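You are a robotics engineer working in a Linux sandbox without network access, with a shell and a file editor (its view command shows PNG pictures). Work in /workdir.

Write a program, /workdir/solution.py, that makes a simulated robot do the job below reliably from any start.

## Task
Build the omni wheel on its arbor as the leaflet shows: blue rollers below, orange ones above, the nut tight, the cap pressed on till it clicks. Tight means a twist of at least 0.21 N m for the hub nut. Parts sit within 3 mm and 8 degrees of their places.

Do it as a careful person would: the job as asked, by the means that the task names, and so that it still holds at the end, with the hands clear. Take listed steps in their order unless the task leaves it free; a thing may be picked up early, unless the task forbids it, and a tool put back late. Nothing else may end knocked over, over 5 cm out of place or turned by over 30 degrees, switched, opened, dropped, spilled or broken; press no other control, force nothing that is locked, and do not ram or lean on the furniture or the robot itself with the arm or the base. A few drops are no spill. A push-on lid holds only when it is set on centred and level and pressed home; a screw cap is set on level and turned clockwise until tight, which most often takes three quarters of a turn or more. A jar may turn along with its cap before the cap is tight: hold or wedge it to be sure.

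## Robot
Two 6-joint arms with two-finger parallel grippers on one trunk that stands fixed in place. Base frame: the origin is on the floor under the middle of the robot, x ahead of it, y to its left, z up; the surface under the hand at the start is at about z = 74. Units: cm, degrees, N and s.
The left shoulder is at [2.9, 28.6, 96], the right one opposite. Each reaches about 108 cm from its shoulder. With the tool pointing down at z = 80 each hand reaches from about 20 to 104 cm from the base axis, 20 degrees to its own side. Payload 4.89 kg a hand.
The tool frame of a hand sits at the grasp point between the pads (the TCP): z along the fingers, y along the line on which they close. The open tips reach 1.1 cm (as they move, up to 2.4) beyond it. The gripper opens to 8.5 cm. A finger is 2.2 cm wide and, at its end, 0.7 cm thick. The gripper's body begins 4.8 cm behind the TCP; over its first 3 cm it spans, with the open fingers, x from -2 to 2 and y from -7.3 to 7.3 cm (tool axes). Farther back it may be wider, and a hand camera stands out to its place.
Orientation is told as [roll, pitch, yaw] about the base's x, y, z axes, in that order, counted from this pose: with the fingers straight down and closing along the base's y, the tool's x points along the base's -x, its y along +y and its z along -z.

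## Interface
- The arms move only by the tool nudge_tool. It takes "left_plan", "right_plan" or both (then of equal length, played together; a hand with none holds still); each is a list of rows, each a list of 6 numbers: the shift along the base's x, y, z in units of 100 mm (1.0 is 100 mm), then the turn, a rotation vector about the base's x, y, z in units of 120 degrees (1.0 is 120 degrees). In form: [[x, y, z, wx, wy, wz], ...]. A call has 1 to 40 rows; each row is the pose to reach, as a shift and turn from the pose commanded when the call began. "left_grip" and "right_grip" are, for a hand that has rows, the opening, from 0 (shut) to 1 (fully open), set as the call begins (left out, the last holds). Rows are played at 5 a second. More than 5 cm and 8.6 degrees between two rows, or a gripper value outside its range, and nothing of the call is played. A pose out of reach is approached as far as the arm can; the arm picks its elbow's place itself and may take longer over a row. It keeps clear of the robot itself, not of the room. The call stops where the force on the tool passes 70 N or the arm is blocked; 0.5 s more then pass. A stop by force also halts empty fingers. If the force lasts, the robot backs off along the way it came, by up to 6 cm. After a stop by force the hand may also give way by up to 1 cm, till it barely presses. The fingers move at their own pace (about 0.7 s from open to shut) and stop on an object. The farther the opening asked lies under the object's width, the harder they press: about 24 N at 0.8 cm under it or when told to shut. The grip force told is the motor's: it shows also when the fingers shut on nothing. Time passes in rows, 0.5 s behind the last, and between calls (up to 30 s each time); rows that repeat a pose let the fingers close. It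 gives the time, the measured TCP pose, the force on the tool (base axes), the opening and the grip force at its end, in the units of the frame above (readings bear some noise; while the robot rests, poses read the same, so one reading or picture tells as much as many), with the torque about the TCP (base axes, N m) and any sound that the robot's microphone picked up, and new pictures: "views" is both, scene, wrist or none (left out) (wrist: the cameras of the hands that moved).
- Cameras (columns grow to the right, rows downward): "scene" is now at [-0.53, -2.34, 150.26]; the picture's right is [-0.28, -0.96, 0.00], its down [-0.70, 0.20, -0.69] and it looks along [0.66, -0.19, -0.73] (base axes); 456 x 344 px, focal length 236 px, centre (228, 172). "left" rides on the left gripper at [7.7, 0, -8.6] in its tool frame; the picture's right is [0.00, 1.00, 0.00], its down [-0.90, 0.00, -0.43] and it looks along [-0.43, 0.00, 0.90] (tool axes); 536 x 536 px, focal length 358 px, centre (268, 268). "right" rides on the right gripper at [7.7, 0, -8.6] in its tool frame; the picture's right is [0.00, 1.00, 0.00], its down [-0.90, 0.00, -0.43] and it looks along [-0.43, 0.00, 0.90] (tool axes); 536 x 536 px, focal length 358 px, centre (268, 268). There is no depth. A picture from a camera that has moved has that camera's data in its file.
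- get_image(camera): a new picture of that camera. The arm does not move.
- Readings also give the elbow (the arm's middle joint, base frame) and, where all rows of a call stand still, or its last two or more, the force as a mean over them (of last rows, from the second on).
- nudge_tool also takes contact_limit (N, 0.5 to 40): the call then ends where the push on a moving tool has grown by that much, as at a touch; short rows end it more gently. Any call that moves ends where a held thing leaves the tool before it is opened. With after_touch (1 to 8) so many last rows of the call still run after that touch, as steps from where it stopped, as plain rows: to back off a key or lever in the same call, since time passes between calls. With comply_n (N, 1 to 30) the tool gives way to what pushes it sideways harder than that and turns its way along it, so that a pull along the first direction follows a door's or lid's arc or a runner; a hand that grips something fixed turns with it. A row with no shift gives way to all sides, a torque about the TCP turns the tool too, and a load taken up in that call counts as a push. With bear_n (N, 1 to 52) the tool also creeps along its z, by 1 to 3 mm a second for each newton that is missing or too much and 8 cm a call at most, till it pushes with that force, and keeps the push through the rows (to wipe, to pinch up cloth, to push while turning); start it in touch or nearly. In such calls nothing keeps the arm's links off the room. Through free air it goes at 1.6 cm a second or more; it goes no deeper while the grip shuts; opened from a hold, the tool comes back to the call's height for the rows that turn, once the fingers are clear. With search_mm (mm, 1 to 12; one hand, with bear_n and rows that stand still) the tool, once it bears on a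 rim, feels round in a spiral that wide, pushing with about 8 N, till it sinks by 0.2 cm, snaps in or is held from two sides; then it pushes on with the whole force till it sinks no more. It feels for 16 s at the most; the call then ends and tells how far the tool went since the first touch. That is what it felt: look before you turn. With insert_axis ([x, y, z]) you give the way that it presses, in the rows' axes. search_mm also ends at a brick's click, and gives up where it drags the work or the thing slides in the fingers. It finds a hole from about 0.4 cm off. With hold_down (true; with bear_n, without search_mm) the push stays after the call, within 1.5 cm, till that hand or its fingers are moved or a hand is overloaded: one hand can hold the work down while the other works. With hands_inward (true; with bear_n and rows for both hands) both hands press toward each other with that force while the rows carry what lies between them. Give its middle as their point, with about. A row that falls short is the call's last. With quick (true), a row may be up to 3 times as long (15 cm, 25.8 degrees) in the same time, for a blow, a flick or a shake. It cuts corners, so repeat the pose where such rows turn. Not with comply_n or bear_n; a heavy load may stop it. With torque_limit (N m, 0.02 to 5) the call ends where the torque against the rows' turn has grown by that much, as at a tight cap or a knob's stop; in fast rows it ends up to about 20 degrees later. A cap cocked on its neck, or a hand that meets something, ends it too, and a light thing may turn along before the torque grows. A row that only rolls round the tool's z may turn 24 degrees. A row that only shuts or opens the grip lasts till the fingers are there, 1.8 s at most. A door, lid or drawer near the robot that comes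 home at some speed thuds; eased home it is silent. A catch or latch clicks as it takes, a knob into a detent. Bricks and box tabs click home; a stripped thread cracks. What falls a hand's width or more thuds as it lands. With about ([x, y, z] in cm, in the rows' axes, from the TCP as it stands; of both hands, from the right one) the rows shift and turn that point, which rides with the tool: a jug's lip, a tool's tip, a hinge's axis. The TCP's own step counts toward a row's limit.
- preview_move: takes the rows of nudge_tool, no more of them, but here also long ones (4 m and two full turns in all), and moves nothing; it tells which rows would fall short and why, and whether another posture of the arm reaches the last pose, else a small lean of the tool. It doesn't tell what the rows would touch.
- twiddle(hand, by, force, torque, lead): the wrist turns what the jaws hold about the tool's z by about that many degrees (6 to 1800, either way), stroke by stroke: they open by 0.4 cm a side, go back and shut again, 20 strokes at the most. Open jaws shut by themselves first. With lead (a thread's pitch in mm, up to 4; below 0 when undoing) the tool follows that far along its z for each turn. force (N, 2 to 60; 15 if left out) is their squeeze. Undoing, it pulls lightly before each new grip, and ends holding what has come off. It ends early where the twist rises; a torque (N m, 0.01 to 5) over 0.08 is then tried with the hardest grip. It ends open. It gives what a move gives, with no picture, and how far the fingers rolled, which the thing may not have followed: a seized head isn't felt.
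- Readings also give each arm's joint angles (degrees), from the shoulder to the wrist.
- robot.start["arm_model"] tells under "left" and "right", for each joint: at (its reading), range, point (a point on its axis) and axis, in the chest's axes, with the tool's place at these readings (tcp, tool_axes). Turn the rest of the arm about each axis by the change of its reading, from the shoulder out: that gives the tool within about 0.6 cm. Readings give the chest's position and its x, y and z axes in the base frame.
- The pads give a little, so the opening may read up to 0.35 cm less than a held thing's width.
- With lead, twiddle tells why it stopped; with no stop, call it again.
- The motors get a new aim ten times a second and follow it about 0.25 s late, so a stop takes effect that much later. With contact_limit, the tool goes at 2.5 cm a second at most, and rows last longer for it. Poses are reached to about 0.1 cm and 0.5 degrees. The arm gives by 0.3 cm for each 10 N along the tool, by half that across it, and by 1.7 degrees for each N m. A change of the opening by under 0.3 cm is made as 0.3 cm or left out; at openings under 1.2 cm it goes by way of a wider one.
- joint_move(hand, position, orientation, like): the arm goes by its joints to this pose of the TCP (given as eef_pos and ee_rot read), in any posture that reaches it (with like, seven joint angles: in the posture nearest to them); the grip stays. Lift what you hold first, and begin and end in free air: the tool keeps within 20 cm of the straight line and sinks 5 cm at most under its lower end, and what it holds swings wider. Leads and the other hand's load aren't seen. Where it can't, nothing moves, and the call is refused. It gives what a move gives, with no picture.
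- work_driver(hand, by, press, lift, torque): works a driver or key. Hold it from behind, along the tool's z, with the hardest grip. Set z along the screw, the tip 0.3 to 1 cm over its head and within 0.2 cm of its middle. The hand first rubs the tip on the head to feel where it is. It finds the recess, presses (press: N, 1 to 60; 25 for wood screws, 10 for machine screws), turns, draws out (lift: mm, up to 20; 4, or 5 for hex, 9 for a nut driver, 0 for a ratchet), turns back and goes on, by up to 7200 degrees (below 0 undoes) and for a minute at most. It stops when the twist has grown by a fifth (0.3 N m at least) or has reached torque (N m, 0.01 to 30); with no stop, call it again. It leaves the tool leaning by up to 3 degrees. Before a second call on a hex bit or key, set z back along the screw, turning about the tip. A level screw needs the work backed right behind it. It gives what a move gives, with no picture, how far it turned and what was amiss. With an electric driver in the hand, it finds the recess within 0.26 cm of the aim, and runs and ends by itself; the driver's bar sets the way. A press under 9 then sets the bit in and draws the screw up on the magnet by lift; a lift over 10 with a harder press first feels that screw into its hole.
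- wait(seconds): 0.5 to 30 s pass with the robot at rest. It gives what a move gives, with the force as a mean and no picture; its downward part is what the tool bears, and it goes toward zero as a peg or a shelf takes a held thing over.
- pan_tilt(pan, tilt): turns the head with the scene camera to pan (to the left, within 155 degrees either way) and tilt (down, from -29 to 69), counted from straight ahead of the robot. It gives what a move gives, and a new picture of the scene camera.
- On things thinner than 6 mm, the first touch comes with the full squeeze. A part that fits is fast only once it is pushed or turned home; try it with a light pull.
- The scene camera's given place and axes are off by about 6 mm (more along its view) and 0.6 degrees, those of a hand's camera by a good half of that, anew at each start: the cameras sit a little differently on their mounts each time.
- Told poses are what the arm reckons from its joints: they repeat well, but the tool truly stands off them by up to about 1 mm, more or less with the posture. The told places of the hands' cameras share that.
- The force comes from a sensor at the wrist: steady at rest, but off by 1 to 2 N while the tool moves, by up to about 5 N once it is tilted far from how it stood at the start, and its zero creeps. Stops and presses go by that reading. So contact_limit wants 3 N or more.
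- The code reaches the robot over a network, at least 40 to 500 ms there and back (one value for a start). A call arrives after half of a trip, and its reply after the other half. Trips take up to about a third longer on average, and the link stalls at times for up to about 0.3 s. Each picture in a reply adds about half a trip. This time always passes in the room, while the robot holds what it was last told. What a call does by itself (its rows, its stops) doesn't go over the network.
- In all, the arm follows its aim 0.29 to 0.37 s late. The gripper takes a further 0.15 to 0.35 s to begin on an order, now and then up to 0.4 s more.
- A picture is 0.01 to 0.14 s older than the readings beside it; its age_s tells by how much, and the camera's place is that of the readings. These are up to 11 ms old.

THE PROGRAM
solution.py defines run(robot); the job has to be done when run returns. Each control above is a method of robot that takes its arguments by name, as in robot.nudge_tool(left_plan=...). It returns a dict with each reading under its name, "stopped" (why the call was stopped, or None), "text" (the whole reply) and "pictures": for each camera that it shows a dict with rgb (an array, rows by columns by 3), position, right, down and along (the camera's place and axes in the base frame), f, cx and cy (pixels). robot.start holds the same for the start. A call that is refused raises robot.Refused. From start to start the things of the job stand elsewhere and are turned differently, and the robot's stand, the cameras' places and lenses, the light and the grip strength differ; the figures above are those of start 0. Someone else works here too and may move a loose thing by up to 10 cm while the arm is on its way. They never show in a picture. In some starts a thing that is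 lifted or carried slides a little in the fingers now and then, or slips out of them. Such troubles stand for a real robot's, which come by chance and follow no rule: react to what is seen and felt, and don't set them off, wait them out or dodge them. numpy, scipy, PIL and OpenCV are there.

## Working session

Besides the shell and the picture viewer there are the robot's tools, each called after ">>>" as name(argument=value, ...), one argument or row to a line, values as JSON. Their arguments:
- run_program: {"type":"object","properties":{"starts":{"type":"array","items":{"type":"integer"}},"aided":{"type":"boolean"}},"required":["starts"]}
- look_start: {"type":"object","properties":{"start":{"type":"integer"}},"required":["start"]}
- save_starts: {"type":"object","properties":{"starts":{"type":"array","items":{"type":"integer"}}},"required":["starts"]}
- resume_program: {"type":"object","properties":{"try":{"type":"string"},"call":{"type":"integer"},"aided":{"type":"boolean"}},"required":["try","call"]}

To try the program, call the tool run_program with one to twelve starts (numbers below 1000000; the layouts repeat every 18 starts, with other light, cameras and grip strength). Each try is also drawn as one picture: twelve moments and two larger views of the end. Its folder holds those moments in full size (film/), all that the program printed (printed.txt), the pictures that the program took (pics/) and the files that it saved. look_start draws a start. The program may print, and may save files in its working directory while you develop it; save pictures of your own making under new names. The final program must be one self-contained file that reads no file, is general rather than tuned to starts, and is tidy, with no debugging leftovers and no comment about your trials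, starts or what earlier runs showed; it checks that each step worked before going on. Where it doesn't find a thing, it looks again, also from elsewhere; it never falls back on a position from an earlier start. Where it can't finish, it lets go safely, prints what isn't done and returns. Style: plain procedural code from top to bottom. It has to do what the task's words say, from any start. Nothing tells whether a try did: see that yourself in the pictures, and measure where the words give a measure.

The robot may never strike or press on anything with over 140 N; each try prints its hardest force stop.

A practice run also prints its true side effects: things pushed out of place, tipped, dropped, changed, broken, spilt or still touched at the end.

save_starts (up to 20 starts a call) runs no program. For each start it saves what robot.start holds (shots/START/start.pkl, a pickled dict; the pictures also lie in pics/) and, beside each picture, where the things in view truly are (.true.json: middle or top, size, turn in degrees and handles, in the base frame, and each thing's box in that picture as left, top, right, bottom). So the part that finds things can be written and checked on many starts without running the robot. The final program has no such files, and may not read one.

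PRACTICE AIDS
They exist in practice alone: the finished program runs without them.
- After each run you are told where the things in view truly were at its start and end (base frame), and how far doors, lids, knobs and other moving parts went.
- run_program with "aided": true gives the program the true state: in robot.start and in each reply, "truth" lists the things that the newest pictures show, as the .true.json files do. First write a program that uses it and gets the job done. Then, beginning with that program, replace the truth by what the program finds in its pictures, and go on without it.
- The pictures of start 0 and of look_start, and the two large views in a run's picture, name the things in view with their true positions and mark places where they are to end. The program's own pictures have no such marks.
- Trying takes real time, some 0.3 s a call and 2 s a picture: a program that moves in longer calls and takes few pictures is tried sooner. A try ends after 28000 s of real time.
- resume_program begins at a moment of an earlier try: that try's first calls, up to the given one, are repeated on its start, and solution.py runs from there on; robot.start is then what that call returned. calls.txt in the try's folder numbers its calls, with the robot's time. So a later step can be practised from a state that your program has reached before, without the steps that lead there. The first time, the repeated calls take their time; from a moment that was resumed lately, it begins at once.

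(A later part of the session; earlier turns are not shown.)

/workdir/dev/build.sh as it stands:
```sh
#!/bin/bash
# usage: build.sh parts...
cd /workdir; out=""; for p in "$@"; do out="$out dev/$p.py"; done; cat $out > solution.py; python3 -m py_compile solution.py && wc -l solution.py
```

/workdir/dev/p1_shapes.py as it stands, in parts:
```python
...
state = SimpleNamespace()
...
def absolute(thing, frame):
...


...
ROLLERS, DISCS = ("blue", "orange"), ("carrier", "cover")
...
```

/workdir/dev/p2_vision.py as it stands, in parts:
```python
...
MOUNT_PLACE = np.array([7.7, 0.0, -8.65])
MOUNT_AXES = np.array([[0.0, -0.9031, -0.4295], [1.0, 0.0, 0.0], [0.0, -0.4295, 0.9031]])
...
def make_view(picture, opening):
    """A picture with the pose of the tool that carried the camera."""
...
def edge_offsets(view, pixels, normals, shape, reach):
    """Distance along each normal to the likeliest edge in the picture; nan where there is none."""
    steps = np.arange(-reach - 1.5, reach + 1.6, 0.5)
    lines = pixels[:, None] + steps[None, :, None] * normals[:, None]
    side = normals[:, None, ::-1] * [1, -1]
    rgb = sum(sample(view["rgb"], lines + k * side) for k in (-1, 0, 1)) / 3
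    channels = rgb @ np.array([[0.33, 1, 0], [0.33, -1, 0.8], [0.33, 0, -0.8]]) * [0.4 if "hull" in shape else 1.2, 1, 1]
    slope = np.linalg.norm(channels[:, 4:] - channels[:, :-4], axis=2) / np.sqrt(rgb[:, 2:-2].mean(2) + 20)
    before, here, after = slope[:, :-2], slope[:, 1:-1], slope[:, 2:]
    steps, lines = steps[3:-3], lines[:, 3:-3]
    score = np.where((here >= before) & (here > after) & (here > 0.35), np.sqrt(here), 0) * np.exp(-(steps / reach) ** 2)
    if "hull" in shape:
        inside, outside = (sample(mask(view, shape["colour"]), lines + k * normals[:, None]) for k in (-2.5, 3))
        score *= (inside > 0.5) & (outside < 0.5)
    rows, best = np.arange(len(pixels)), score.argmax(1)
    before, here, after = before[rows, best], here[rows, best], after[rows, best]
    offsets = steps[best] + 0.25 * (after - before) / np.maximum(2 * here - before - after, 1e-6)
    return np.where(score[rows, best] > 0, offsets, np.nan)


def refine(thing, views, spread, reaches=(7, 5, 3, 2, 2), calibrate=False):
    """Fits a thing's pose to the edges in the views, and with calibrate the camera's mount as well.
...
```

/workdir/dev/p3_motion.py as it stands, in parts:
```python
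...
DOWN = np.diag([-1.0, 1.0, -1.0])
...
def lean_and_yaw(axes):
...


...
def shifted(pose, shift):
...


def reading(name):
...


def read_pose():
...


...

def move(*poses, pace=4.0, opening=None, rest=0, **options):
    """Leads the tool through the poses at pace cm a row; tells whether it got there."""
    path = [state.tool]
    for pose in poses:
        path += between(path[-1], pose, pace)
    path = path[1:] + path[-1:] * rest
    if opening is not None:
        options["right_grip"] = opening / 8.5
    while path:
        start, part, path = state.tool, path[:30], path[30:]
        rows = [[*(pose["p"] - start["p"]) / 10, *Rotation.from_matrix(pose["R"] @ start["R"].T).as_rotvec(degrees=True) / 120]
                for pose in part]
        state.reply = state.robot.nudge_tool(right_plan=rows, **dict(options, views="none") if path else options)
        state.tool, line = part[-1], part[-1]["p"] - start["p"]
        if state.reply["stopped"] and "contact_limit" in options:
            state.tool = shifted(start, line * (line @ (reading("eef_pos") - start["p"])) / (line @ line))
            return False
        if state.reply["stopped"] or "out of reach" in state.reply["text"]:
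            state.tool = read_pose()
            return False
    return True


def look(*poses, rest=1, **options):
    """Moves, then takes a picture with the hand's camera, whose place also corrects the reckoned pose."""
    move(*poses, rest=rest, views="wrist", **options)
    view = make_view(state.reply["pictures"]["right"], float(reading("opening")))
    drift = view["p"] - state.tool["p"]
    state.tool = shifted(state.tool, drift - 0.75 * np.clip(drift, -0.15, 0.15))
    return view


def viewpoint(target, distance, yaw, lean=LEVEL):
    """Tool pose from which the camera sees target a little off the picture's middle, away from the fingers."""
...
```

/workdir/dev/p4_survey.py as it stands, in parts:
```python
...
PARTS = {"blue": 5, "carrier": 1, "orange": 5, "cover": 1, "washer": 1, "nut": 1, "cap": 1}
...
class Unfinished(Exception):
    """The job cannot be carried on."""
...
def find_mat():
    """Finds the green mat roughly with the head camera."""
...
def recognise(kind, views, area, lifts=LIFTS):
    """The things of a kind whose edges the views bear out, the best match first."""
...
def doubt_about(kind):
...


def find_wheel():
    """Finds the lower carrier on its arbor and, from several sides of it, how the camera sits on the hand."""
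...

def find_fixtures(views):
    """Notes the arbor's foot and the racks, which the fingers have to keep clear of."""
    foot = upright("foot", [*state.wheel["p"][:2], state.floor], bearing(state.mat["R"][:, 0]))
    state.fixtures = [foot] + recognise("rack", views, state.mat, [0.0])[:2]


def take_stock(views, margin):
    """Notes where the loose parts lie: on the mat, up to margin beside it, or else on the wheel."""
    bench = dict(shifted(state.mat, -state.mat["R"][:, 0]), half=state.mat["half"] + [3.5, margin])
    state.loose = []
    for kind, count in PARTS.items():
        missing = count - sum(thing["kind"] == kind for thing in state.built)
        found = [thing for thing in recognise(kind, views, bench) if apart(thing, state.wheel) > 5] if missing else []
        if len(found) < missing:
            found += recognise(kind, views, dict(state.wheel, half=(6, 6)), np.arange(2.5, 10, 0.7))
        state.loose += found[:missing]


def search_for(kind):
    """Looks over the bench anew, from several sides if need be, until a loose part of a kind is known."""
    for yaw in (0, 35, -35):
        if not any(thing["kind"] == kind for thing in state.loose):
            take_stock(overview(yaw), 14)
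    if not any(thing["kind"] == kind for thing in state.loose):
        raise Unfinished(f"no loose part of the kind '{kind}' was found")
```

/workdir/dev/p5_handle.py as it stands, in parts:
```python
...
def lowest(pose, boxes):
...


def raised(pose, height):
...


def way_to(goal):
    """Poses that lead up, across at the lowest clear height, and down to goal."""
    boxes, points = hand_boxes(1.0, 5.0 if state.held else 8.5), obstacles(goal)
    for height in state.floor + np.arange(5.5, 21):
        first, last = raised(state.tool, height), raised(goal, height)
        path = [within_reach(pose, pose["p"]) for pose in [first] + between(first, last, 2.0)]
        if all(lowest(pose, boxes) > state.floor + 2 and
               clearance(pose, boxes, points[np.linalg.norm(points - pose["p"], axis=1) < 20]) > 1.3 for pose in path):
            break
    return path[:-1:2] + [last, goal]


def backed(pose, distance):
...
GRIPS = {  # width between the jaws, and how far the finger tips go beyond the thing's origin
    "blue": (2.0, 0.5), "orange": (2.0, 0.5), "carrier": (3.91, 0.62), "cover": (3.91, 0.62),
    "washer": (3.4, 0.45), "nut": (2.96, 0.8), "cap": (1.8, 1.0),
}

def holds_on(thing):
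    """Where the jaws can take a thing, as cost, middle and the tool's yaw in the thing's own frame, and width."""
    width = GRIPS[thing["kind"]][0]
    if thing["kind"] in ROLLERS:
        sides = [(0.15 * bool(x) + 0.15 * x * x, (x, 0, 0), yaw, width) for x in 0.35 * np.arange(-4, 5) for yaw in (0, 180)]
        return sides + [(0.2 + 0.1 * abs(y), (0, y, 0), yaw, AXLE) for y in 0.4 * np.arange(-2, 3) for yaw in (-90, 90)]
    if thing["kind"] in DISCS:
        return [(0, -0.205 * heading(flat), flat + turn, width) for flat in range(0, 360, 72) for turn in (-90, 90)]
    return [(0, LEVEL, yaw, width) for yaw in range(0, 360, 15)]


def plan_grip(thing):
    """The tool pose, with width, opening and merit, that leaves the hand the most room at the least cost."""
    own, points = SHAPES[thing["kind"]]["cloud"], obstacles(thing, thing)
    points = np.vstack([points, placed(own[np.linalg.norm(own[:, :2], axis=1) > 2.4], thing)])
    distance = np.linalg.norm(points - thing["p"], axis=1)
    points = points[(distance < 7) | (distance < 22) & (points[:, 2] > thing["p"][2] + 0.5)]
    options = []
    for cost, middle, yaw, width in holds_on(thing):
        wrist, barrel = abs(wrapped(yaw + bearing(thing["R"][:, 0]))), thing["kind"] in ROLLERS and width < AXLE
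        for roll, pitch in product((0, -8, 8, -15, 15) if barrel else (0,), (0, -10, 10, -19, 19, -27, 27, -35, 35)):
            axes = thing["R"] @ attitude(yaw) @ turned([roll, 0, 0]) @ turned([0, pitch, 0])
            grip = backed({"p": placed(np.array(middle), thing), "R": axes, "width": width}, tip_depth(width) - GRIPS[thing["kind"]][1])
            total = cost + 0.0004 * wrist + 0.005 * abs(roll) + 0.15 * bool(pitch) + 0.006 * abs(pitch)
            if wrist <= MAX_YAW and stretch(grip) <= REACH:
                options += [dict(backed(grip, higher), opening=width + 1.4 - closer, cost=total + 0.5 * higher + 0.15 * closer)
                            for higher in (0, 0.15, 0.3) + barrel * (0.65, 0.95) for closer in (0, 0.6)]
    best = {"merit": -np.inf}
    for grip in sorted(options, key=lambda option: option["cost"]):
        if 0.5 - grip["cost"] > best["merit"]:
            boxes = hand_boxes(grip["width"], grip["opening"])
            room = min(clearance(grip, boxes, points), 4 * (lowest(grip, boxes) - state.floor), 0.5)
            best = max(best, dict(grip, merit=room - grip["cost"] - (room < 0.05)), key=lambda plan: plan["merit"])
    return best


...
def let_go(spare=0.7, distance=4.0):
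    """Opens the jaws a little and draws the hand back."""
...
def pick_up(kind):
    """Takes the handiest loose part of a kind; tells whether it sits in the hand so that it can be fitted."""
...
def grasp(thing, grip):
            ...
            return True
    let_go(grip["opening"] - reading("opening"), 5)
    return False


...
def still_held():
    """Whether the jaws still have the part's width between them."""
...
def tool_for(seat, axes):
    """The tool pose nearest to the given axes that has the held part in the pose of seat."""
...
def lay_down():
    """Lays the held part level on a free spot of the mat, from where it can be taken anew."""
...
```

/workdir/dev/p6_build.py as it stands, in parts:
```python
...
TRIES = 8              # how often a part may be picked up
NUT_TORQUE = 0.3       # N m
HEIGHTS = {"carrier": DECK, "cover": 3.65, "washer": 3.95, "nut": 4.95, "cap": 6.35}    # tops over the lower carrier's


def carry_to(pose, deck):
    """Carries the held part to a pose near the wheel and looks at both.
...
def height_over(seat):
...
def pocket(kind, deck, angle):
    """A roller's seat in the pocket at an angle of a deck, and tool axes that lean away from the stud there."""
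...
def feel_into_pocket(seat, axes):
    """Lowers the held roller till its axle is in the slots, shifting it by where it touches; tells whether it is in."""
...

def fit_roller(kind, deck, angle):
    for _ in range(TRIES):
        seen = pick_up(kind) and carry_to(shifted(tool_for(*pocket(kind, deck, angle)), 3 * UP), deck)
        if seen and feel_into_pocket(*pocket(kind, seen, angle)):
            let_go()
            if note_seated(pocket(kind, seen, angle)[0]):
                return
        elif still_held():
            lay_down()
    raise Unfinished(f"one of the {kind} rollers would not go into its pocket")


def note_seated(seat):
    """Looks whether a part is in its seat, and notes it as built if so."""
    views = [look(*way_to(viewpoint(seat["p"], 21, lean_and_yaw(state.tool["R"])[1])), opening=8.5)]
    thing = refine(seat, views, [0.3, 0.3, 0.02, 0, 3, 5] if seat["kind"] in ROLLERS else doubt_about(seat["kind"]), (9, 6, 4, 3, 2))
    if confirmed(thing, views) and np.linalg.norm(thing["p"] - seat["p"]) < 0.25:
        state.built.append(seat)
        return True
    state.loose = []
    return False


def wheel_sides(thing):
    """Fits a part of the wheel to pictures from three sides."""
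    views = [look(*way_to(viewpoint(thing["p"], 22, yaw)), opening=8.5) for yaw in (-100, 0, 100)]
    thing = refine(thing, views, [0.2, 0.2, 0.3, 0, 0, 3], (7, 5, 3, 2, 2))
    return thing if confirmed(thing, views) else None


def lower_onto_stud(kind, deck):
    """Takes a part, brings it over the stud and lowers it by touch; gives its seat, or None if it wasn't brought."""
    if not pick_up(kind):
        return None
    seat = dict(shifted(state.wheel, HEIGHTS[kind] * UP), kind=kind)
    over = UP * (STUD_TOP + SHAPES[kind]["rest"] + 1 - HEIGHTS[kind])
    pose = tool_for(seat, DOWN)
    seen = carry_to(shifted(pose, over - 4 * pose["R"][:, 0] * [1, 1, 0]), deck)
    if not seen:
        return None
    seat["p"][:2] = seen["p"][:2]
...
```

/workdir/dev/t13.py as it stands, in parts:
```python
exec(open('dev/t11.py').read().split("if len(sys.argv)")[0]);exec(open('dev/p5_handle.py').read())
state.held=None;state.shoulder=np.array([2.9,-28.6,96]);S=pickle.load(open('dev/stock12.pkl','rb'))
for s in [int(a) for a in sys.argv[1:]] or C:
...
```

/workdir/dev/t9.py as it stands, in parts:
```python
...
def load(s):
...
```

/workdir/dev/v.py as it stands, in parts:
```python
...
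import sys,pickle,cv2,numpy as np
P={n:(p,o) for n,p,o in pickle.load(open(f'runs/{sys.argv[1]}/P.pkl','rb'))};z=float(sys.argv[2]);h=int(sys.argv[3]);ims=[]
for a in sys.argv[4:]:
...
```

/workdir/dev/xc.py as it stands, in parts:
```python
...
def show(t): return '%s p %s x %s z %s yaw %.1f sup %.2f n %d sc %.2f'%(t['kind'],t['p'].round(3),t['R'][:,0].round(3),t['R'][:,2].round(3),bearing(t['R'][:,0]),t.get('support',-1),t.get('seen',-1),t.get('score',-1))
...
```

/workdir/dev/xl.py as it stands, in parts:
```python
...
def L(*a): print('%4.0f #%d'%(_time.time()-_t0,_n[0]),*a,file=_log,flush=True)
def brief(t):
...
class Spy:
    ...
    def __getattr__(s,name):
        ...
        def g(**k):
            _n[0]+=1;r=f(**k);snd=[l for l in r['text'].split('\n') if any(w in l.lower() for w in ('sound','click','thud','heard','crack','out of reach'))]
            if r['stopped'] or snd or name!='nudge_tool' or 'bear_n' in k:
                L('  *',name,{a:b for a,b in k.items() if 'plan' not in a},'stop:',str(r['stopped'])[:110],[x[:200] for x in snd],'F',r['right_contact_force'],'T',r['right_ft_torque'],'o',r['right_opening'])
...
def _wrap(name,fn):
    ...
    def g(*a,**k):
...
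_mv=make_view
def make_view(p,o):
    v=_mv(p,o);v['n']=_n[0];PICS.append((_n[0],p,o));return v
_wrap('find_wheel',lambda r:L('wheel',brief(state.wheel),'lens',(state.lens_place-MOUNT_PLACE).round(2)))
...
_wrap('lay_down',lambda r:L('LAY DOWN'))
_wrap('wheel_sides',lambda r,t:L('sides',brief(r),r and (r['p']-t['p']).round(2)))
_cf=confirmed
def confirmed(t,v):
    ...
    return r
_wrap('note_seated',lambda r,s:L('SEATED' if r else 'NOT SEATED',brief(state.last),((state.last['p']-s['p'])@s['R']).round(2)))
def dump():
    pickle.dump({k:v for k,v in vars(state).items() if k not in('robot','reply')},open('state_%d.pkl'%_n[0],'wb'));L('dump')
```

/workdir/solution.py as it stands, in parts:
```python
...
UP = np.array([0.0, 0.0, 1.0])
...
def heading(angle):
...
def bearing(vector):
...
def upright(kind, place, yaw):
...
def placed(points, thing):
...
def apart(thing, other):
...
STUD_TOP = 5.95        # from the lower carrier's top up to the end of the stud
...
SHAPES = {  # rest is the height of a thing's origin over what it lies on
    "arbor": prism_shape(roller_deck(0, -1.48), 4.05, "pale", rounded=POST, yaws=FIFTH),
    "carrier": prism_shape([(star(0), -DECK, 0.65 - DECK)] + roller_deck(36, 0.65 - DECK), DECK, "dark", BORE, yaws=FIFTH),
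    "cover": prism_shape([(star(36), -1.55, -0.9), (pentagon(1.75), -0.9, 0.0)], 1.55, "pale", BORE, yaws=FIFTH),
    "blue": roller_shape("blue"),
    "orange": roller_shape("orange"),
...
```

View /workdir/view/a.png

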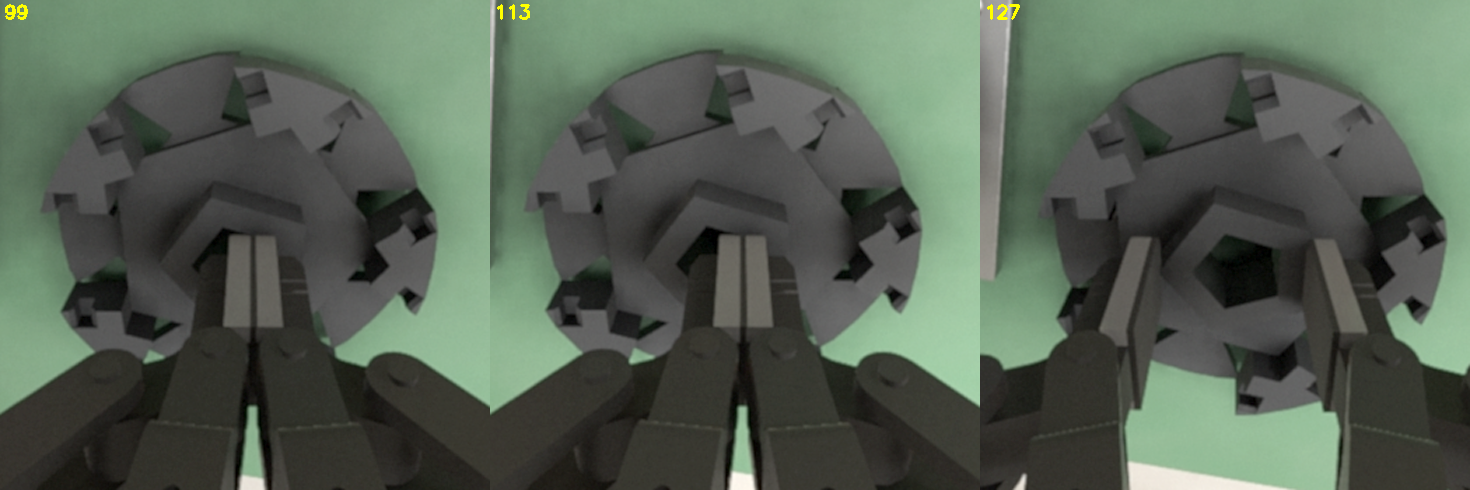

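```bash
cd /workdir; cp dev/p2_vision.py /tmp/p2_old.py; python3 - <<'E'
p=open('dev/p2_vision.py').read()
p=p.replace('''    slope = np.linalg.norm(channels[:, 4:] - channels[:, :-4], axis=2) / np.sqrt(rgb[:, 2:-2].mean(2) + 20)
''','''    slope = np.linalg.norm(channels[:, 4:] - channels[:, :-4], axis=2)
''')
p=p.replace('''    score = np.where((here >= before) & (here > after) & (here > 0.35), np.sqrt(here), 0) * np.exp(-(steps / reach) ** 2)
''','''    contrast = here / np.sqrt(rgb[:, 3:-3].mean(2) + 20)
    score = ((here >= before) & (here > after) & (contrast > 0.35)) * np.sqrt(contrast) * np.exp(-(steps / reach) ** 2)
''')
open('dev/p2_vision.py','w').write(p)
E
cat > dev/t15.py <<'E'
__name__='x'
exec(open('dev/t9.py').read())
def both():
    out=''
    for s in (0,1,2,3,4,8,9,12,13,15,16,17):
        views,close,m=load(s);out+=' %.2f(%.2f)'%(state.wheel['p'][2],state.wheel['support'])
    print(out)
    P={n:make_view(p,o) for n,p,o in pickle.load(open('runs/012_start0/P.pkl','rb'))}
    st=pickle.load(open('runs/012_start0/state_236.pkl','rb'));state.lens_place,state.lens_axes=MOUNT_PLACE,MOUNT_AXES
    w=refine(st['wheel'],[P[n] for n in sorted(P)[6:14]],[1,1,1,0,0,4],(20,14,10,7,5,3,2,2),True);print(show(w))
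    for t,ns in zip([t for t in st['built'] if t['kind'] not in ROLLERS],((136,137,138),(221,222,223),(234,235,236))):
        print(show(refine(t,[P[n] for n in ns],[0.2,0.2,0.3,0,0,3],(7,5,3,2,2))))
both()
exec(open('/tmp/p2_old.py').read());both()
E
python3 dev/t15.py
```

```text
 78.27(0.78) 78.39(0.86) 78.27(0.78) 78.27(0.85) 78.29(0.84) 78.39(0.78) 78.28(0.77) 78.33(0.80) 78.27(0.83) 78.37(0.84) 78.36(0.84) 78.29(0.83)
arbor p [ 80.519 -14.494  78.297] x [0.81  0.586 0.   ] z [-0. -0.  1.] yaw 35.9 sup 0.79 n 3840 sc 0.19
carrier p [ 80.47  -14.565  80.299] x [0.805 0.594 0.   ] z [-0. -0.  1.] yaw 36.4 sup 0.80 n 1968 sc 0.19
cover p [ 80.48  -14.565  82.013] x [0.805 0.594 0.   ] z [-0. -0.  1.] yaw 36.4 sup 0.92 n 1006 sc 0.19
washer p [ 80.483 -14.526  82.153] x [0.809 0.587 0.   ] z [-0. -0.  1.] yaw 36.0 sup 0.68 n 222 sc 0.19
 78.28(0.75) 78.39(0.85) 78.28(0.74) 78.28(0.84) 78.29(0.83) 78.39(0.73) 78.28(0.74) 78.33(0.78) 78.27(0.82) 78.37(0.83) 78.36(0.83) 78.29(0.81)
arbor p [ 80.518 -14.493  78.304] x [0.809 0.588 0.   ] z [-0. -0.  1.] yaw 36.0 sup 0.76 n 3839 sc 0.19
carrier p [ 80.474 -14.568  80.241] x [0.804 0.594 0.   ] z [-0. -0.  1.] yaw 36.5 sup 0.79 n 1968 sc 0.19
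cover p [ 80.478 -14.569  82.014] x [0.804 0.595 0.   ] z [-0. -0.  1.] yaw 36.5 sup 0.89 n 1006 sc 0.19
washer p [ 80.49  -14.521  82.144] x [0.809 0.587 0.   ] z [-0. -0.  1.] yaw 36.0 sup 0.68 n 222 sc 0.19
```

```bash
cd /workdir; cat >> dev/xl.py <<'E'
def restore(robot,run,n):
    vars(state).update(pickle.load(open('/workdir/runs/%s/state_%d.pkl'%(run,n),'rb')));state.robot,state.reply=Spy(robot),robot.start;_n[0]=n
E
cat > dev/x6.py <<'E'

def run(robot):
    restore(robot,'012_start0',236);robot=state.robot
    try:
        cover=state.built[-2]
        seat=lower_onto_stud("nut",cover);height_over(seat);dump()
        nut=absolute(state.held,state.tool)
        v=look(state.tool);L(brief(nut),brief(refine(nut,[v],[.02,.02,.3,0,0,0])))
        for by in (360,720,1800,1800,720):
            state.reply=robot.twiddle(hand='right',by=by,force=15,torque=0.3,lead=1.5)
            state.tool=read_pose();v=look(state.tool);g=absolute(state.held,state.tool)
            L('tool',brief(state.tool),'nut',brief(refine(g,[v],[.02,.02,.4,0,0,0],(14,9,6,4,2))),'exp',g['p'].round(2));dump()
            if 'twist' in str(state.reply['stopped']): break
    except Unfinished as e: print(e)
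    finally: pickle.dump(PICS,open('P.pkl','wb'))
E
dev/build.sh p1_shapes p2_vision p3_motion p4_survey p5_handle p6_build xc xl x6; tail -3 runs/012_start0/calls.txt | cut -c1-200
```

```text
1067 solution.py
234 691.7 s nudge_tool
235 695.8 s nudge_tool
236 699.9 s nudge_tool
```

>>> resume_program(
  try="012_start0",
  call=236,
)

```text
start 0: the program ran to its end; ended at 919 s after 19 calls; force stops 0; side effects: none; picture: runs/013_start0/film.png
truly, at the start (base frame, cm): middle carrier middle [81.4, -0.4, 75.2], turned 121.0 degrees; wheel cover middle [83.0, -37.3, 75.0], turned -131.0 degrees; blue roller middle [62.7, -12.7, 75.2], turned 166.0 degrees; blue roller middle [89.7, -16.1, 75.2], turned -9.0 degrees; blue roller middle [69.0, -1.0, 75.9], turned 0.0 degrees; blue roller middle [62.0, 7.4, 75.2], turned -153.0 degrees; blue roller middle [86.7, -26.5, 75.2], turned -12.0 degrees; orange roller middle [61.1, 1.5, 75.2], turned -115.0 degrees; orange roller middle [59.1, -33.4, 75.2], turned 90.0 degrees; orange roller middle [70.8, -13.4, 75.2], turned 4.0 degrees; orange roller middle [61.8, -40.0, 75.2], turned -112.0 degrees; orange roller middle [69.7, -17.3, 75.7], turned 177.0 degrees; hub washer middle [61.0, -7.5, 75.5], turned -90.0 degrees; hub nut middle [57.3, -9.3, 74.7], turned 85.0 degrees; hub cap middle [61.1, -18.0, 74.9], turned 113.0 degrees; network module middle [66.5, 36.5, 75.8], turned -90.0 degrees
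truly, at the end (base frame, cm): middle carrier middle [80.5, -14.5, 79.3], turned 128.0 degrees; wheel cover middle [80.5, -14.4, 81.1], turned -160.0 degrees; blue roller middle [76.0, -14.6, 77.8], turned -88.0 degrees; blue roller middle [84.1, -11.8, 77.8], turned -52.0 degrees; blue roller middle [79.3, -18.8, 77.8], turned 163.0 degrees; orange roller middle [81.8, -10.2, 79.9], turned 164.0 degrees; orange roller middle [77.0, -17.3, 79.9], turned -52.0 degrees; orange roller middle [85.0, -14.4, 79.9], turned -88.0 degrees; orange roller middle [76.8, -12.0, 79.9], turned -124.0 degrees; orange roller middle [82.0, -18.7, 79.9], turned -160.0 degrees; hub washer middle [80.5, -14.5, 82.0], turned -89.0 degrees; hub nut middle [80.5, -14.5, 82.7], turned 64.0 degrees; lower carrier middle [80.6, -14.5, 80.1], turned -88.0 degrees; leaflet middle [107.7, -19.7, 87.3], turned -87.0 degrees; cooling fan middle [63.5, 53.5, 77.0], turned -90.0 degrees; network module middle [66.5, 36.5, 75.8], turned -90.0 degrees
```

```bash
cd /workdir; cut -c1-620 runs/013_start0/log.txt | grep -v -e follow -e dump; python3 dev/v.py 013_start0 1.6 110 245 247 249 251 253 255
```

```text
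1004 #238   fit2 nut [57.29 -9.31 75.22] ax [-0.003  0.003  1.   ] yaw 0.0 s0.99 n162 settled False
1011 #241 grasp True [57.29 -9.31 76.8 ] yaw 0 lean [-0. -0.] o4.4 m0.50 c0.00 open 3.0 held nut [0.04 0.   1.56] ax [-0.003 -0.    -1.   ] yaw 179.8 s0.88 n72
1018 #242   outline [ 0.2 -0.4]
1018 #242 carry cover [ 80.5  -14.55  82.01] ax [-0. -0.  1.] yaw 36.5 s0.69 n340 d [ 0.019  0.022 -0.004] 0.04
1024 #244   * nudge_tool {'contact_limit': 3} stop: stopped in row 13 (right hand): the force on the tool changed by as much as was asked; the commanded pose now  [] F [0.1, -0.8, 0.4] T [0.11, 0.05, 0.02] o 2.93
1024 #244   height 0.85 lat [0.03 0.02]
1030 #245 nut [ 80.5  -14.55  84.11] ax [-0. -0.  1.] yaw 0.2 s0.88 n72 nut [ 80.51 -14.55  84.09] ax [-0. -0.  1.] yaw 0.2 s0.80 n70
1110 #246   * twiddle {'hand': 'right', 'by': 360, 'force': 15, 'torque': 0.3, 'lead': 1.5} stop: None [] F [0.4, -0.7, 0.0] T [0.06, 0.07, 0.0] o 4.44
1110 #246      ['fingers rolled: 360.0', 'strokes: 4']
1113 #247 tool [ 80.52 -14.48  85.53] yaw -0 lean [-0.  0.] nut nut [ 80.5  -14.51  83.94] ax [0.003 0.007 1.   ] yaw -0.0 s0.70 n88 exp [ 80.48 -14.49  83.96]
1274 #248   * twiddle {'hand': 'right', 'by': 720, 'force': 15, 'torque': 0.3, 'lead': 1.5} stop: None [] F [0.2, -0.4, 0.0] T [0.03, 0.02, -0.02] o 4.44
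1274 #248      ['fingers rolled: 720.0', 'strokes: 6']
1276 #249 tool [ 80.55 -14.49  85.2 ] yaw 0 lean [-0.  0.] nut nut [ 80.53 -14.51  83.64] ax [0.006 0.002 1.   ] yaw 0.2 s0.73 n88 exp [ 80.51 -14.5   83.64]
1507 #250   * twiddle {'hand': 'right', 'by': 1800, 'force': 15, 'torque': 0.3, 'lead': 1.5} stop: None [] F [0.2, -0.5, 0.2] T [0.05, 0.02, 0.01] o 4.44
1507 #250      ['fingers rolled: 1040.0', 'strokes: 7']
1510 #251 tool [ 80.53 -14.51  84.84] yaw -140 lean [ 0. -0.] nut nut [ 80.55 -14.49  83.29] ax [-0.006 -0.003  1.   ] yaw -139.5 s0.47 n88 exp [ 80.56 -14.48  83.28]
1571 #252   * twiddle {'hand': 'right', 'by': 1800, 'force': 15, 'torque': 0.3, 'lead': 1.5} stop: the twist at the wrist rose to the torque asked for [] F [0.4, -0.4, 0.2] T [0.02, 0.06, 0.0] o 4.44
1571 #252      ['fingers rolled: 40.0', 'strokes: 2', 'stopped: the twist at the wrist rose to the torque asked for']
1573 #253 tool [ 80.54 -14.51  84.84] yaw 45 lean [-0.  0.] nut nut [ 80.51 -14.53  83.17] ax [0.006 0.006 1.   ] yaw 45.0 s0.61 n88 exp [ 80.51 -14.54  83.28]
1607 #254   * twiddle {'hand': 'right', 'by': 720, 'force': 15, 'torque': 0.3, 'lead': 1.5} stop: the twist at the wrist rose to the torque asked for [] F [0.4, -0.5, 0.4] T [0.04, 0.05, 0.0] o 4.48
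1607 #254      ['fingers rolled: 22.0', 'strokes: 2', 'stopped: the twist at the wrist rose to the torque asked for']
1609 #255 tool [ 80.54 -14.5   84.84] yaw 14 lean [-0.  0.] nut nut [ 80.5  -14.53  83.16] ax [0.008 0.002 1.   ] yaw 13.8 s0.57 n88 exp [ 80.49 -14.51  83.27]
```

View /workdir/view/a.png

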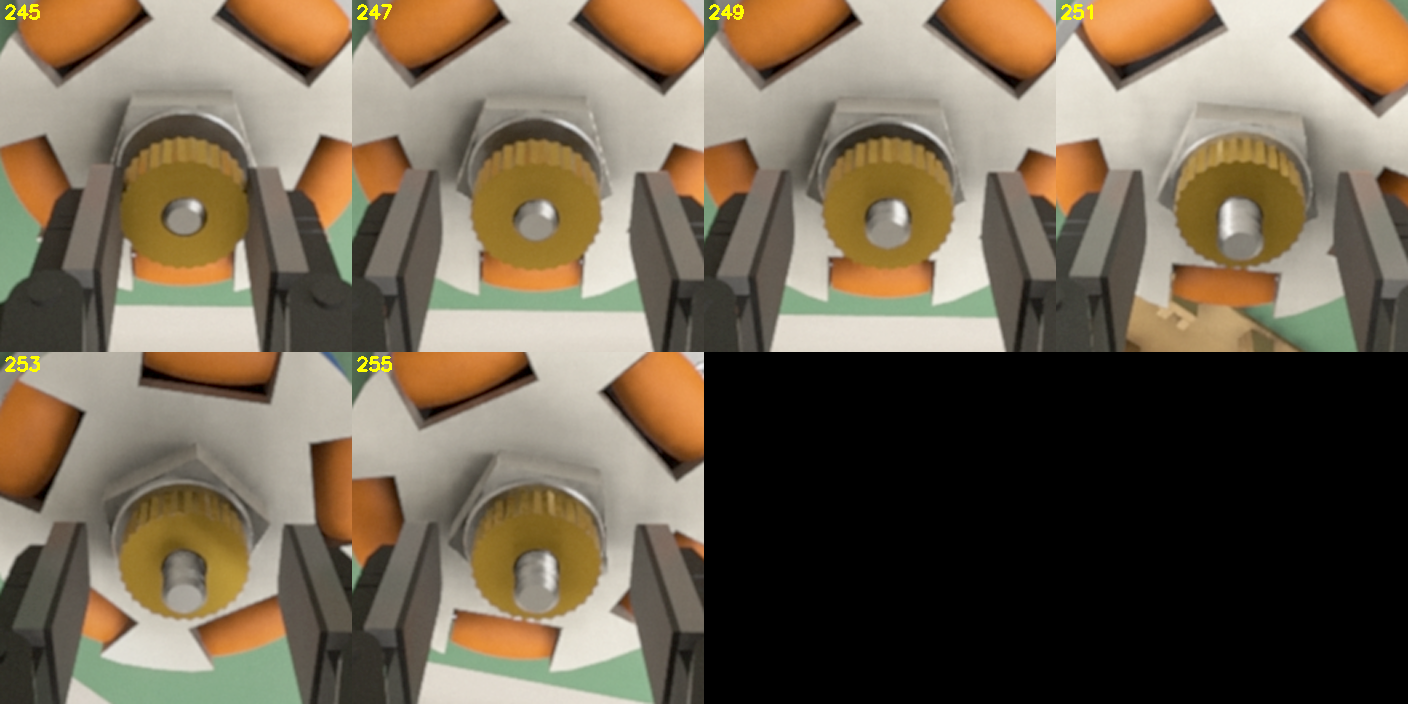

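```bash
cd /workdir; ls -l --time-style=full-iso runs/011_*/P.pkl runs/011_*/solution.py | awk '{print $7,$9}' | sort | cut -c1-8,19-; cat runs/011_start0/printed.txt | tail -2; cat runs/013_start0/calls.txt | tail -14; nproc; ps aux --sort=-%cpu | head -4 | cut -c1-150
```

```text
09:17:45 runs/011_start3/solution.py
09:17:47 runs/011_start13/solution.py
09:17:47 runs/011_start2/solution.py
09:17:48 runs/011_start9/solution.py
09:18:27 runs/011_start4/solution.py
09:18:32 runs/011_start8/solution.py
09:18:35 runs/011_start12/solution.py
09:18:37 runs/011_start15/solution.py
09:19:00 runs/011_start3/P.pkl
09:19:00 runs/011_start9/P.pkl
09:19:02 runs/011_start2/P.pkl
09:19:05 runs/011_start13/P.pkl
09:19:12 runs/011_start16/solution.py
09:19:18 runs/011_start17/solution.py
09:19:19 runs/011_start0/solution.py
09:19:20 runs/011_start1/solution.py
09:19:37 runs/011_start4/P.pkl
09:19:38 runs/011_start8/P.pkl
09:19:40 runs/011_start12/P.pkl
09:19:48 runs/011_start15/P.pkl
09:20:13 runs/011_start16/P.pkl
09:20:19 runs/011_start17/P.pkl
09:20:19 runs/011_start0/P.pkl
09:20:23 runs/011_start1/P.pkl
arbor p [ 80.517 -14.491  78.275] x [0.811 0.585 0.   ] z [-0. -0.  1.] yaw 35.8 sup 0.75 n 3837 sc 0.19 [ 0.033 -0.096 -0.268] [ 0.558  0.022 -0.086] [ 74.7   -14.     74.225] [18.  28.8] 57.06608319282532
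242 720.3 s nudge_tool
243 721.8 s nudge_tool
244 725.1 s nudge_tool
245 726.3 s nudge_tool
246 755.9 s twiddle
247 757.1 s nudge_tool
248 810.6 s twiddle
249 811.8 s nudge_tool
250 878.1 s twiddle
251 879.3 s nudge_tool
252 902.6 s twiddle
253 903.7 s nudge_tool
254 917.8 s twiddle
255 919.0 s nudge_tool
2
USER       PID %CPU %MEM    VSZ   RSS TTY      STAT START   TIME COMMAND
root         1  0.2  0.3  65184 13116 ?        S<Ll 08:17   0:20 /process_api --firecracker-init --addr 0.0.0.0:2024 --max-ws-buffer-size 32768 --bloc
root      2015  0.2  0.0      0     0 ?        I    09:15   0:09 [kdamond.0]
```

```bash
cd /workdir; df -h . | tail -1; python3 - <<'E'
p=open('dev/p3_motion.py').read()
p=p.replace('**dict(options, views="none") if path else options)','**options)')
p=p.replace('''    move(*poses, rest=rest, views="wrist", **options)
    view = make_view(state.reply["pictures"]["right"], float(reading("opening")))''','''    move(*poses, rest=rest, **options)
    view = make_view(state.robot.get_image(camera="right")["pictures"]["right"], float(reading("opening")))''')
open('dev/p3_motion.py','w').write(p)

p=open('dev/p4_survey.py').read()
a=p.index('def find_fixtures'); b=p.index('def take_stock')
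p=p[:a]+p[b:]
p=p.replace('''def search_for(kind):''','''def survey():
    """Finds the wheel, the loose parts, and the fixtures that the fingers have to keep clear of."""
    find_mat()
    views = find_wheel()
    take_stock(views, 7)
    under = [("foot", state.wheel)] + [("stand", thing) for thing in state.loose
                                       if thing["kind"] == "washer" and thing["p"][2] > state.floor + 1]
    state.fixtures = [upright(kind, [*thing["p"][:2], state.floor], bearing(state.mat["R"][:, 0])) for kind, thing in under]
    state.fixtures += recognise("rack", views, state.mat, [0.0])[:2]


def search_for(kind):''')
open('dev/p4_survey.py','w').write(p)

p=open('dev/p5_handle.py').read()
p=p.replace('return path[:-1:2] + [last, goal]','return [first] + path[:-1:2] + [last, last, goal]')
p=p.replace('"carrier": (3.91, 0.62), "cover": (3.91, 0.62)','"carrier": (3.91, 0.66), "cover": (3.91, 0.66)')
p=p.replace('''                options += [dict(backed(grip, higher), opening=width + 1.4 - closer, cost=total + 0.5 * higher + 0.15 * closer)
                            for higher in (0, 0.15, 0.3) + barrel * (0.65, 0.95) for closer in (0, 0.6)]''','''                options += [dict(backed(grip, higher), opening=width + 1.4 - closer, cost=total + price + 0.15 * closer)
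                            for higher, price in (BARREL_LEVELS if barrel else LEVELS) for closer in (0, 0.6)]''')
p=p.replace('''def holds_on''','''LEVELS = ((0, 0), (0.16, 0.2))    # how much higher up a grip may be taken, and at what cost
BARREL_LEVELS = ((0, 0), (0.15, 0.07), (0.3, 0.15), (0.65, 0.35), (0.95, 0.5))


def holds_on''').replace('}\n\n\nLEVELS','}\nLEVELS')
p=p.replace('''4 * (lowest(grip, boxes) - state.floor), 0.5)
            best = max(best, dict(grip, merit=room - grip["cost"] - (room < 0.05)), key=lambda plan: plan["merit"])''','''0.3 + 2 * (lowest(grip, boxes) - state.floor), 0.5)
            failed = sum(apart(grip, old) < 1 and abs(grip["R"][:, 1] @ old["R"][:, 1]) > 0.94 for old in state.failed_grips)
            best = max(best, dict(grip, merit=room - grip["cost"] - (room < 0.03) - 0.25 * failed), key=lambda plan: plan["merit"])''')
p=p.replace('''    let_go(grip["opening"] - reading("opening"), 5)
''','''    state.failed_grips.append(grip)
    let_go(grip["opening"] - reading("opening"), 5)
''')
p=p.replace('"washer": (3.4, 0.45)','"washer": (3.4, 0.42)')
open('dev/p5_handle.py','w').write(p)

p=open('dev/p6_build.py').read()
a=p.index('def fit_roller')
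p=p[:a]+'''def fit_roller(kind, deck, angle):
    for _ in range(TRIES):
        seen = pick_up(kind) and carry_to(shifted(tool_for(*pocket(kind, deck, angle)), 3 * UP), deck)
        if seen and feel_into_pocket(*pocket(kind, seen, angle)):
            let_go()
            state.built.append(pocket(kind, seen, angle)[0])
            return
        if still_held():
            lay_down()
    raise Unfinished(f"one of the {kind} rollers would not go into its pocket")


def look_round(thing):
    """Pictures of a part of the wheel from three sides."""
    yaws = np.copysign(90, lean_and_yaw(state.tool["R"])[1]) * np.array([1, 0, -1])
    return [look(*way_to(viewpoint(thing["p"], 22, yaw, 8 * heading(yaw - 90))), opening=8.5) for yaw in yaws]


def found_in(seat, views):
    """The part as the views show it, if it sits in its seat; else None."""
    thing = refine(seat, views, doubt_about(seat["kind"]), (7, 5, 3, 2, 2))
    return thing if confirmed(thing, views) and np.abs(thing["p"] - seat["p"]).max() < 0.25 else None


def fill_row(kind, deck, first):
    """Puts a roller into each of a deck's five pockets, the first of which lies at the given angle."""
    earlier, empty = list(state.built), first + 72 * np.arange(5)
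    seats = {angle: pocket(kind, deck, angle)[0] for angle in empty}
    for _ in range(4):
        for angle in empty:
            fit_roller(kind, deck, angle)
        views = look_round(deck)
        empty = [angle for angle, seat in seats.items() if not found_in(seat, views)]
        state.built = earlier + [seat for angle, seat in seats.items() if angle not in empty]
        if not empty:
            return
        state.loose = []
    raise Unfinished(f"the {kind} rollers are not all in their pockets")


def lower_onto_stud(kind, deck, stop):
    """Takes a part and lowers it over the stud by touch, until it is less than stop over its seat.

    Gives that seat with the part still in the hand, or None with the hand empty.
    """
    seat = dict(shifted(state.wheel, HEIGHTS[kind] * UP), kind=kind)
    over = UP * (STUD_TOP + SHAPES[kind]["rest"] + 1 - HEIGHTS[kind])
    pose = pick_up(kind) and tool_for(seat, DOWN)
    seen = pose and carry_to(shifted(pose, over - 4 * pose["R"][:, 0] * [1, 1, 0]), deck)
    if seen:
        seat = upright(kind, [*seen["p"][:2], seat["p"][2]], bearing(seen["R"][:, 0]))
        pose = tool_for(seat, pose["R"])
        move(shifted(pose, over), pace=1.5, rest=1)
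        for searches in range(4):
            if searches:
                move(state.tool, rest=4, bear_n=10, search_mm=4, insert_axis=[0, 0, -1])
                state.tool = shifted(pose, UP * height_over(seat))
                move(state.tool)
            move(shifted(pose, -0.2 * UP), pace=0.2, contact_limit=3)
            if not still_held() or height_over(seat) < stop:
                return seat if state.held else None
        move(shifted(pose, over), pace=1.0)
    if still_held():
        lay_down()
    return None


def note_built(seat):
    """Takes the hand off a part and looks whether it sits in its seat; gives it as built, or None."""
    let_go(0.7, 6)
    thing = found_in(seat, look_round(seat))
    if thing:
        thing["p"][2] = seat["p"][2]
        state.built.append(thing)
    else:
        state.loose = []
    return thing


def stack(kind, deck):
    """Puts the middle carrier, the cover or the washer on the wheel; gives it as it lies there."""
    for _ in range(TRIES):
        seat = lower_onto_stud(kind, deck, 0.17)
        thing = seat and note_built(seat)
        if thing:
            return thing
    raise Unfinished(f"the {kind} would not go onto the wheel")


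def turn_nut(by):
    """Turns the nut, following its thread; tells whether the twist rose to the torque that makes it tight."""
    state.reply = state.robot.twiddle(hand="right", by=by, force=15, torque=NUT_TORQUE, lead=float(np.copysign(PITCH, by)))
    state.tool = read_pose()
    return "torque asked" in (state.reply["stopped"] or "")


def run_nut_down(seat):
    """Screws the held nut down until it is tight on the washer, keeping the jaws level with it; tells whether it is."""
    for _ in range(8):
        tight = turn_nut(1800)
        view = look(state.tool, opening=4.4)
        nut = refine(absolute(state.held, view), [view], [0.05, 0.05, 0.5, 0, 0, 0], (14, 9, 6, 4, 2))
        if not confirmed(nut, [view]):
            return False
        if tight and nut["p"][2] - seat["p"][2] < 0.2:
            return True
        move(shifted(state.tool, UP * (max(nut["p"][2], seat["p"][2]) - placed(state.held["p"], view)[2])), pace=0.5)
        if tight:
            turn_nut(-360)
    return False


def screw_on_nut(deck):
    for _ in range(TRIES):
        seat = lower_onto_stud("nut", deck, 1.3)
        if seat:
            if run_nut_down(seat) and note_built(seat):
                return
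            raise Unfinished("the nut could not be screwed down tight")
    raise Unfinished("the nut would not go onto the stud")


def press(force):
    """Bears down with the tool; tells whether a click was heard."""
    move(state.tool, rest=10, bear_n=force)
    state.tool = read_pose()
    return "click" in state.reply["text"]


def press_on_cap(deck):
    for _ in range(TRIES):
        seat = lower_onto_stud("cap", deck, 0.8)
        if seat:
            clicked = "click" in state.reply["text"] or press(35)
            height_over(seat)
            if note_built(seat) and clicked:
                return
            break
    raise Unfinished("the cap was not pressed on till it clicked")


def begin(robot):
    """Sets up what is known at the start and moves the left hand out of the way."""
    start = robot.start
    state.robot, state.reply = robot, start
    state.tool, state.held, state.floor = read_pose(), None, 74.2
    state.built, state.loose, state.fixtures, state.failed_grips = [], [], [], []
    state.shoulder = start["chest position"] + start["arm_model"]["right"]["point"][0] @ np.array(start["chest axes"])
    state.lens_place, state.lens_axes = MOUNT_PLACE, MOUNT_AXES
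    aside = max(0, 40 - start["left_eef_pos"][1])
    robot.nudge_tool(left_plan=[[0, aside / 100 * step, 0, 0, 0, 0] for step in range(1, 11)])


def withdraw():
    """Lays down what is still in the hand and lifts the hand clear."""
    if still_held():
        lay_down()
    move(raised(backed(state.tool, 3), state.floor + 25))


def run(robot):
    begin(robot)
    try:
        survey()
        fill_row("blue", state.wheel, 0)
        carrier = stack("carrier", state.wheel)
        fill_row("orange", carrier, 36)
        cover = stack("cover", carrier)
        stack("washer", cover)
        screw_on_nut(cover)
        press_on_cap(cover)
        print("The wheel is built: the nut is tight and the cap has clicked on.")
    except (Unfinished, robot.Refused) as trouble:
        left = [kind for kind, count in PARTS.items() if sum(thing["kind"] == kind for thing in state.built) < count]
        print(f"Not finished: {trouble}. Still to be fitted: {', '.join(left)}.")
    withdraw()
'''
p=p.replace('NUT_TORQUE = 0.3       # N m\n','NUT_TORQUE = 0.3       # N m\nPITCH = 1.5            # mm\n')
open('dev/p6_build.py','w').write(p)

p=open('dev/xl.py').read()
p=p.replace("v=_mv(p,o);v['n']=_n[0];PICS.append((_n[0],p,o));return v","v=_mv(p,o);v['n']=_n[0];pickle.dump((_n[0],dict(p,rgb=cv2.imencode('.jpg',p['rgb'],[cv2.IMWRITE_JPEG_QUALITY,97,cv2.IMWRITE_JPEG_SAMPLING_FACTOR,cv2.IMWRITE_JPEG_SAMPLING_FACTOR_444])[1]),o),_pf);_pf.flush();return v")
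p=p.replace("PICS=[]","_pf=open('Q.pkl','wb')")
p=p.replace("_wrap('wheel_sides',lambda r,t:L('sides',brief(r),r and (r['p']-t['p']).round(2)))\n","")
a=p.index("_wrap('note_seated'");b=p.index('def dump')
p=p[:a]+'''_wrap('found_in',lambda r,s,v:L('SEATED' if r else 'NOT SEATED',brief(state.last),((state.last['p']-s['p'])@s['R']).round(2)))
for _f in ('survey','fit_roller','fill_row','stack','screw_on_nut'): _wrap(_f,lambda *a:dump())
cv2.setNumThreads(1)
'''+p[b:]
p=p.replace("if r['stopped'] or snd or name!='nudge_tool' or 'bear_n' in k:","if name=='get_image': return r\n            if r['stopped'] or snd or name!='nudge_tool' or 'bear_n' in k:")
open('dev/xl.py','w').write(p)
p=open('dev/v.py').read()
p=p.replace("P={n:(p,o) for n,p,o in pickle.load(open(f'runs/{sys.argv[1]}/P.pkl','rb'))};","exec(open('dev/q.py').read());P=pics(sys.argv[1]);")
open('dev/v.py','w').write(p)
open('dev/q.py','w').write('''def pics(run):
    P={};f=open(f'runs/{run}/Q.pkl','rb')
    while 1:
        try: n,p,o=pickle.load(f)
        except EOFError: return P
        P[n]=(dict(p,rgb=cv2.imdecode(p['rgb'],1)),o)
''')
E
dev/build.sh p1_shapes p2_vision p3_motion p4_survey p5_handle p6_build xc xl; python3 -m pyflakes solution.py 2>&1 | head; python3 - <<'E'
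import os;os.chdir('/tmp');exec(open('/workdir/solution.py').read());print(len(cv2.imencode('.jpg',np.zeros((9,9,3),np.uint8),[cv2.IMWRITE_JPEG_QUALITY,97,cv2.IMWRITE_JPEG_SAMPLING_FACTOR,cv2.IMWRITE_JPEG_SAMPLING_FACTOR_444])[1]))
E
sed -i 's/state.held=None;/state.held=None;state.failed_grips=[];/; s/m<0.2/m<0.1/' dev/t13.py; python3 dev/t13.py
```

```text
/dev/vda        252G  2.2G   80G   3% /
1162 solution.py
python3.13: No module named pyflakes
636
 0 15 | carrier 0.06 r0.16 l0 y13 o4.7 x-0.0 z1.62 | orange 0.01 r0.24 l0 y-85 o5.6 x-0.0 z1.74 0.7
 1 15 | carrier 0.07 r0.16 l0 y5 o4.7 x-0.0 z1.62 | orange -0.22 r0.37 l15 y-37 o3.4 x-0.0 z2.88 U 0.8
 2 15 | carrier -0.15 r0.15 l9 y2 o4.7 x0.0 z1.62 U | orange -0.09 r0.35 l15 y-42 o3.4 x-0.0 z2.58 U 0.7
 3 15 | carrier 0.07 r0.16 l0 y0 o4.7 x0.0 z1.62 U | orange -0.15 r0.14 l9 y-73 o3.4 x0.7 z1.93 | orange -0.16 r0.43 l24 y24 o3.4 x-0.0 z2.88 U 1.0
 4 15 | carrier -0.23 r0.13 l19 y-21 o4.7 x-0.0 z1.62 U 0.6
 8 15 | carrier 0.06 r0.16 l0 y-17 o4.7 x-0.0 z1.62 | orange -0.25 r0.06 l3 y-64 o5.0 x0.0 z1.74 U 0.9
 9 15 | blue 0.03 r0.27 l5 y-87 o5.6 x0.0 z1.74 U | carrier 0.07 r0.16 l0 y-10 o4.7 x-0.0 z1.62 0.8
12 15 | blue -0.10 r0.45 l10 y31 o3.4 x-0.0 z2.88 | blue -0.28 r0.17 l15 y-62 o3.4 x-0.0 z2.58 U | carrier 0.07 r0.16 l0 y-1 o4.7 x-0.0 z1.62 U | orange -0.00 r0.50 l7 y-8 o3.4 x0.0 z2.88 U 1.1
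13 15 | carrier -0.15 r0.15 l10 y-10 o4.7 x-0.0 z1.62 U | nut 0.09 r0.50 l9 y0 o4.4 x-0.0 z1.74 | cap -0.14 r0.15 l17 y60 o3.2 x0.0 z1.44 0.7
15 15 | blue 0.04 r0.36 l20 y15 o3.4 x-1.1 z1.93 U | carrier 0.07 r0.16 l2 y-5 o4.7 x0.0 z1.62 U | orange 0.07 r0.42 l9 y-51 o3.4 x0.7 z2.08 0.8
16 15 | carrier 0.07 r0.16 l0 y-5 o4.7 x0.0 z1.62 0.7
17 15 | carrier -0.15 r0.15 l8 y3 o4.7 x0.0 z1.62 U 0.7
```

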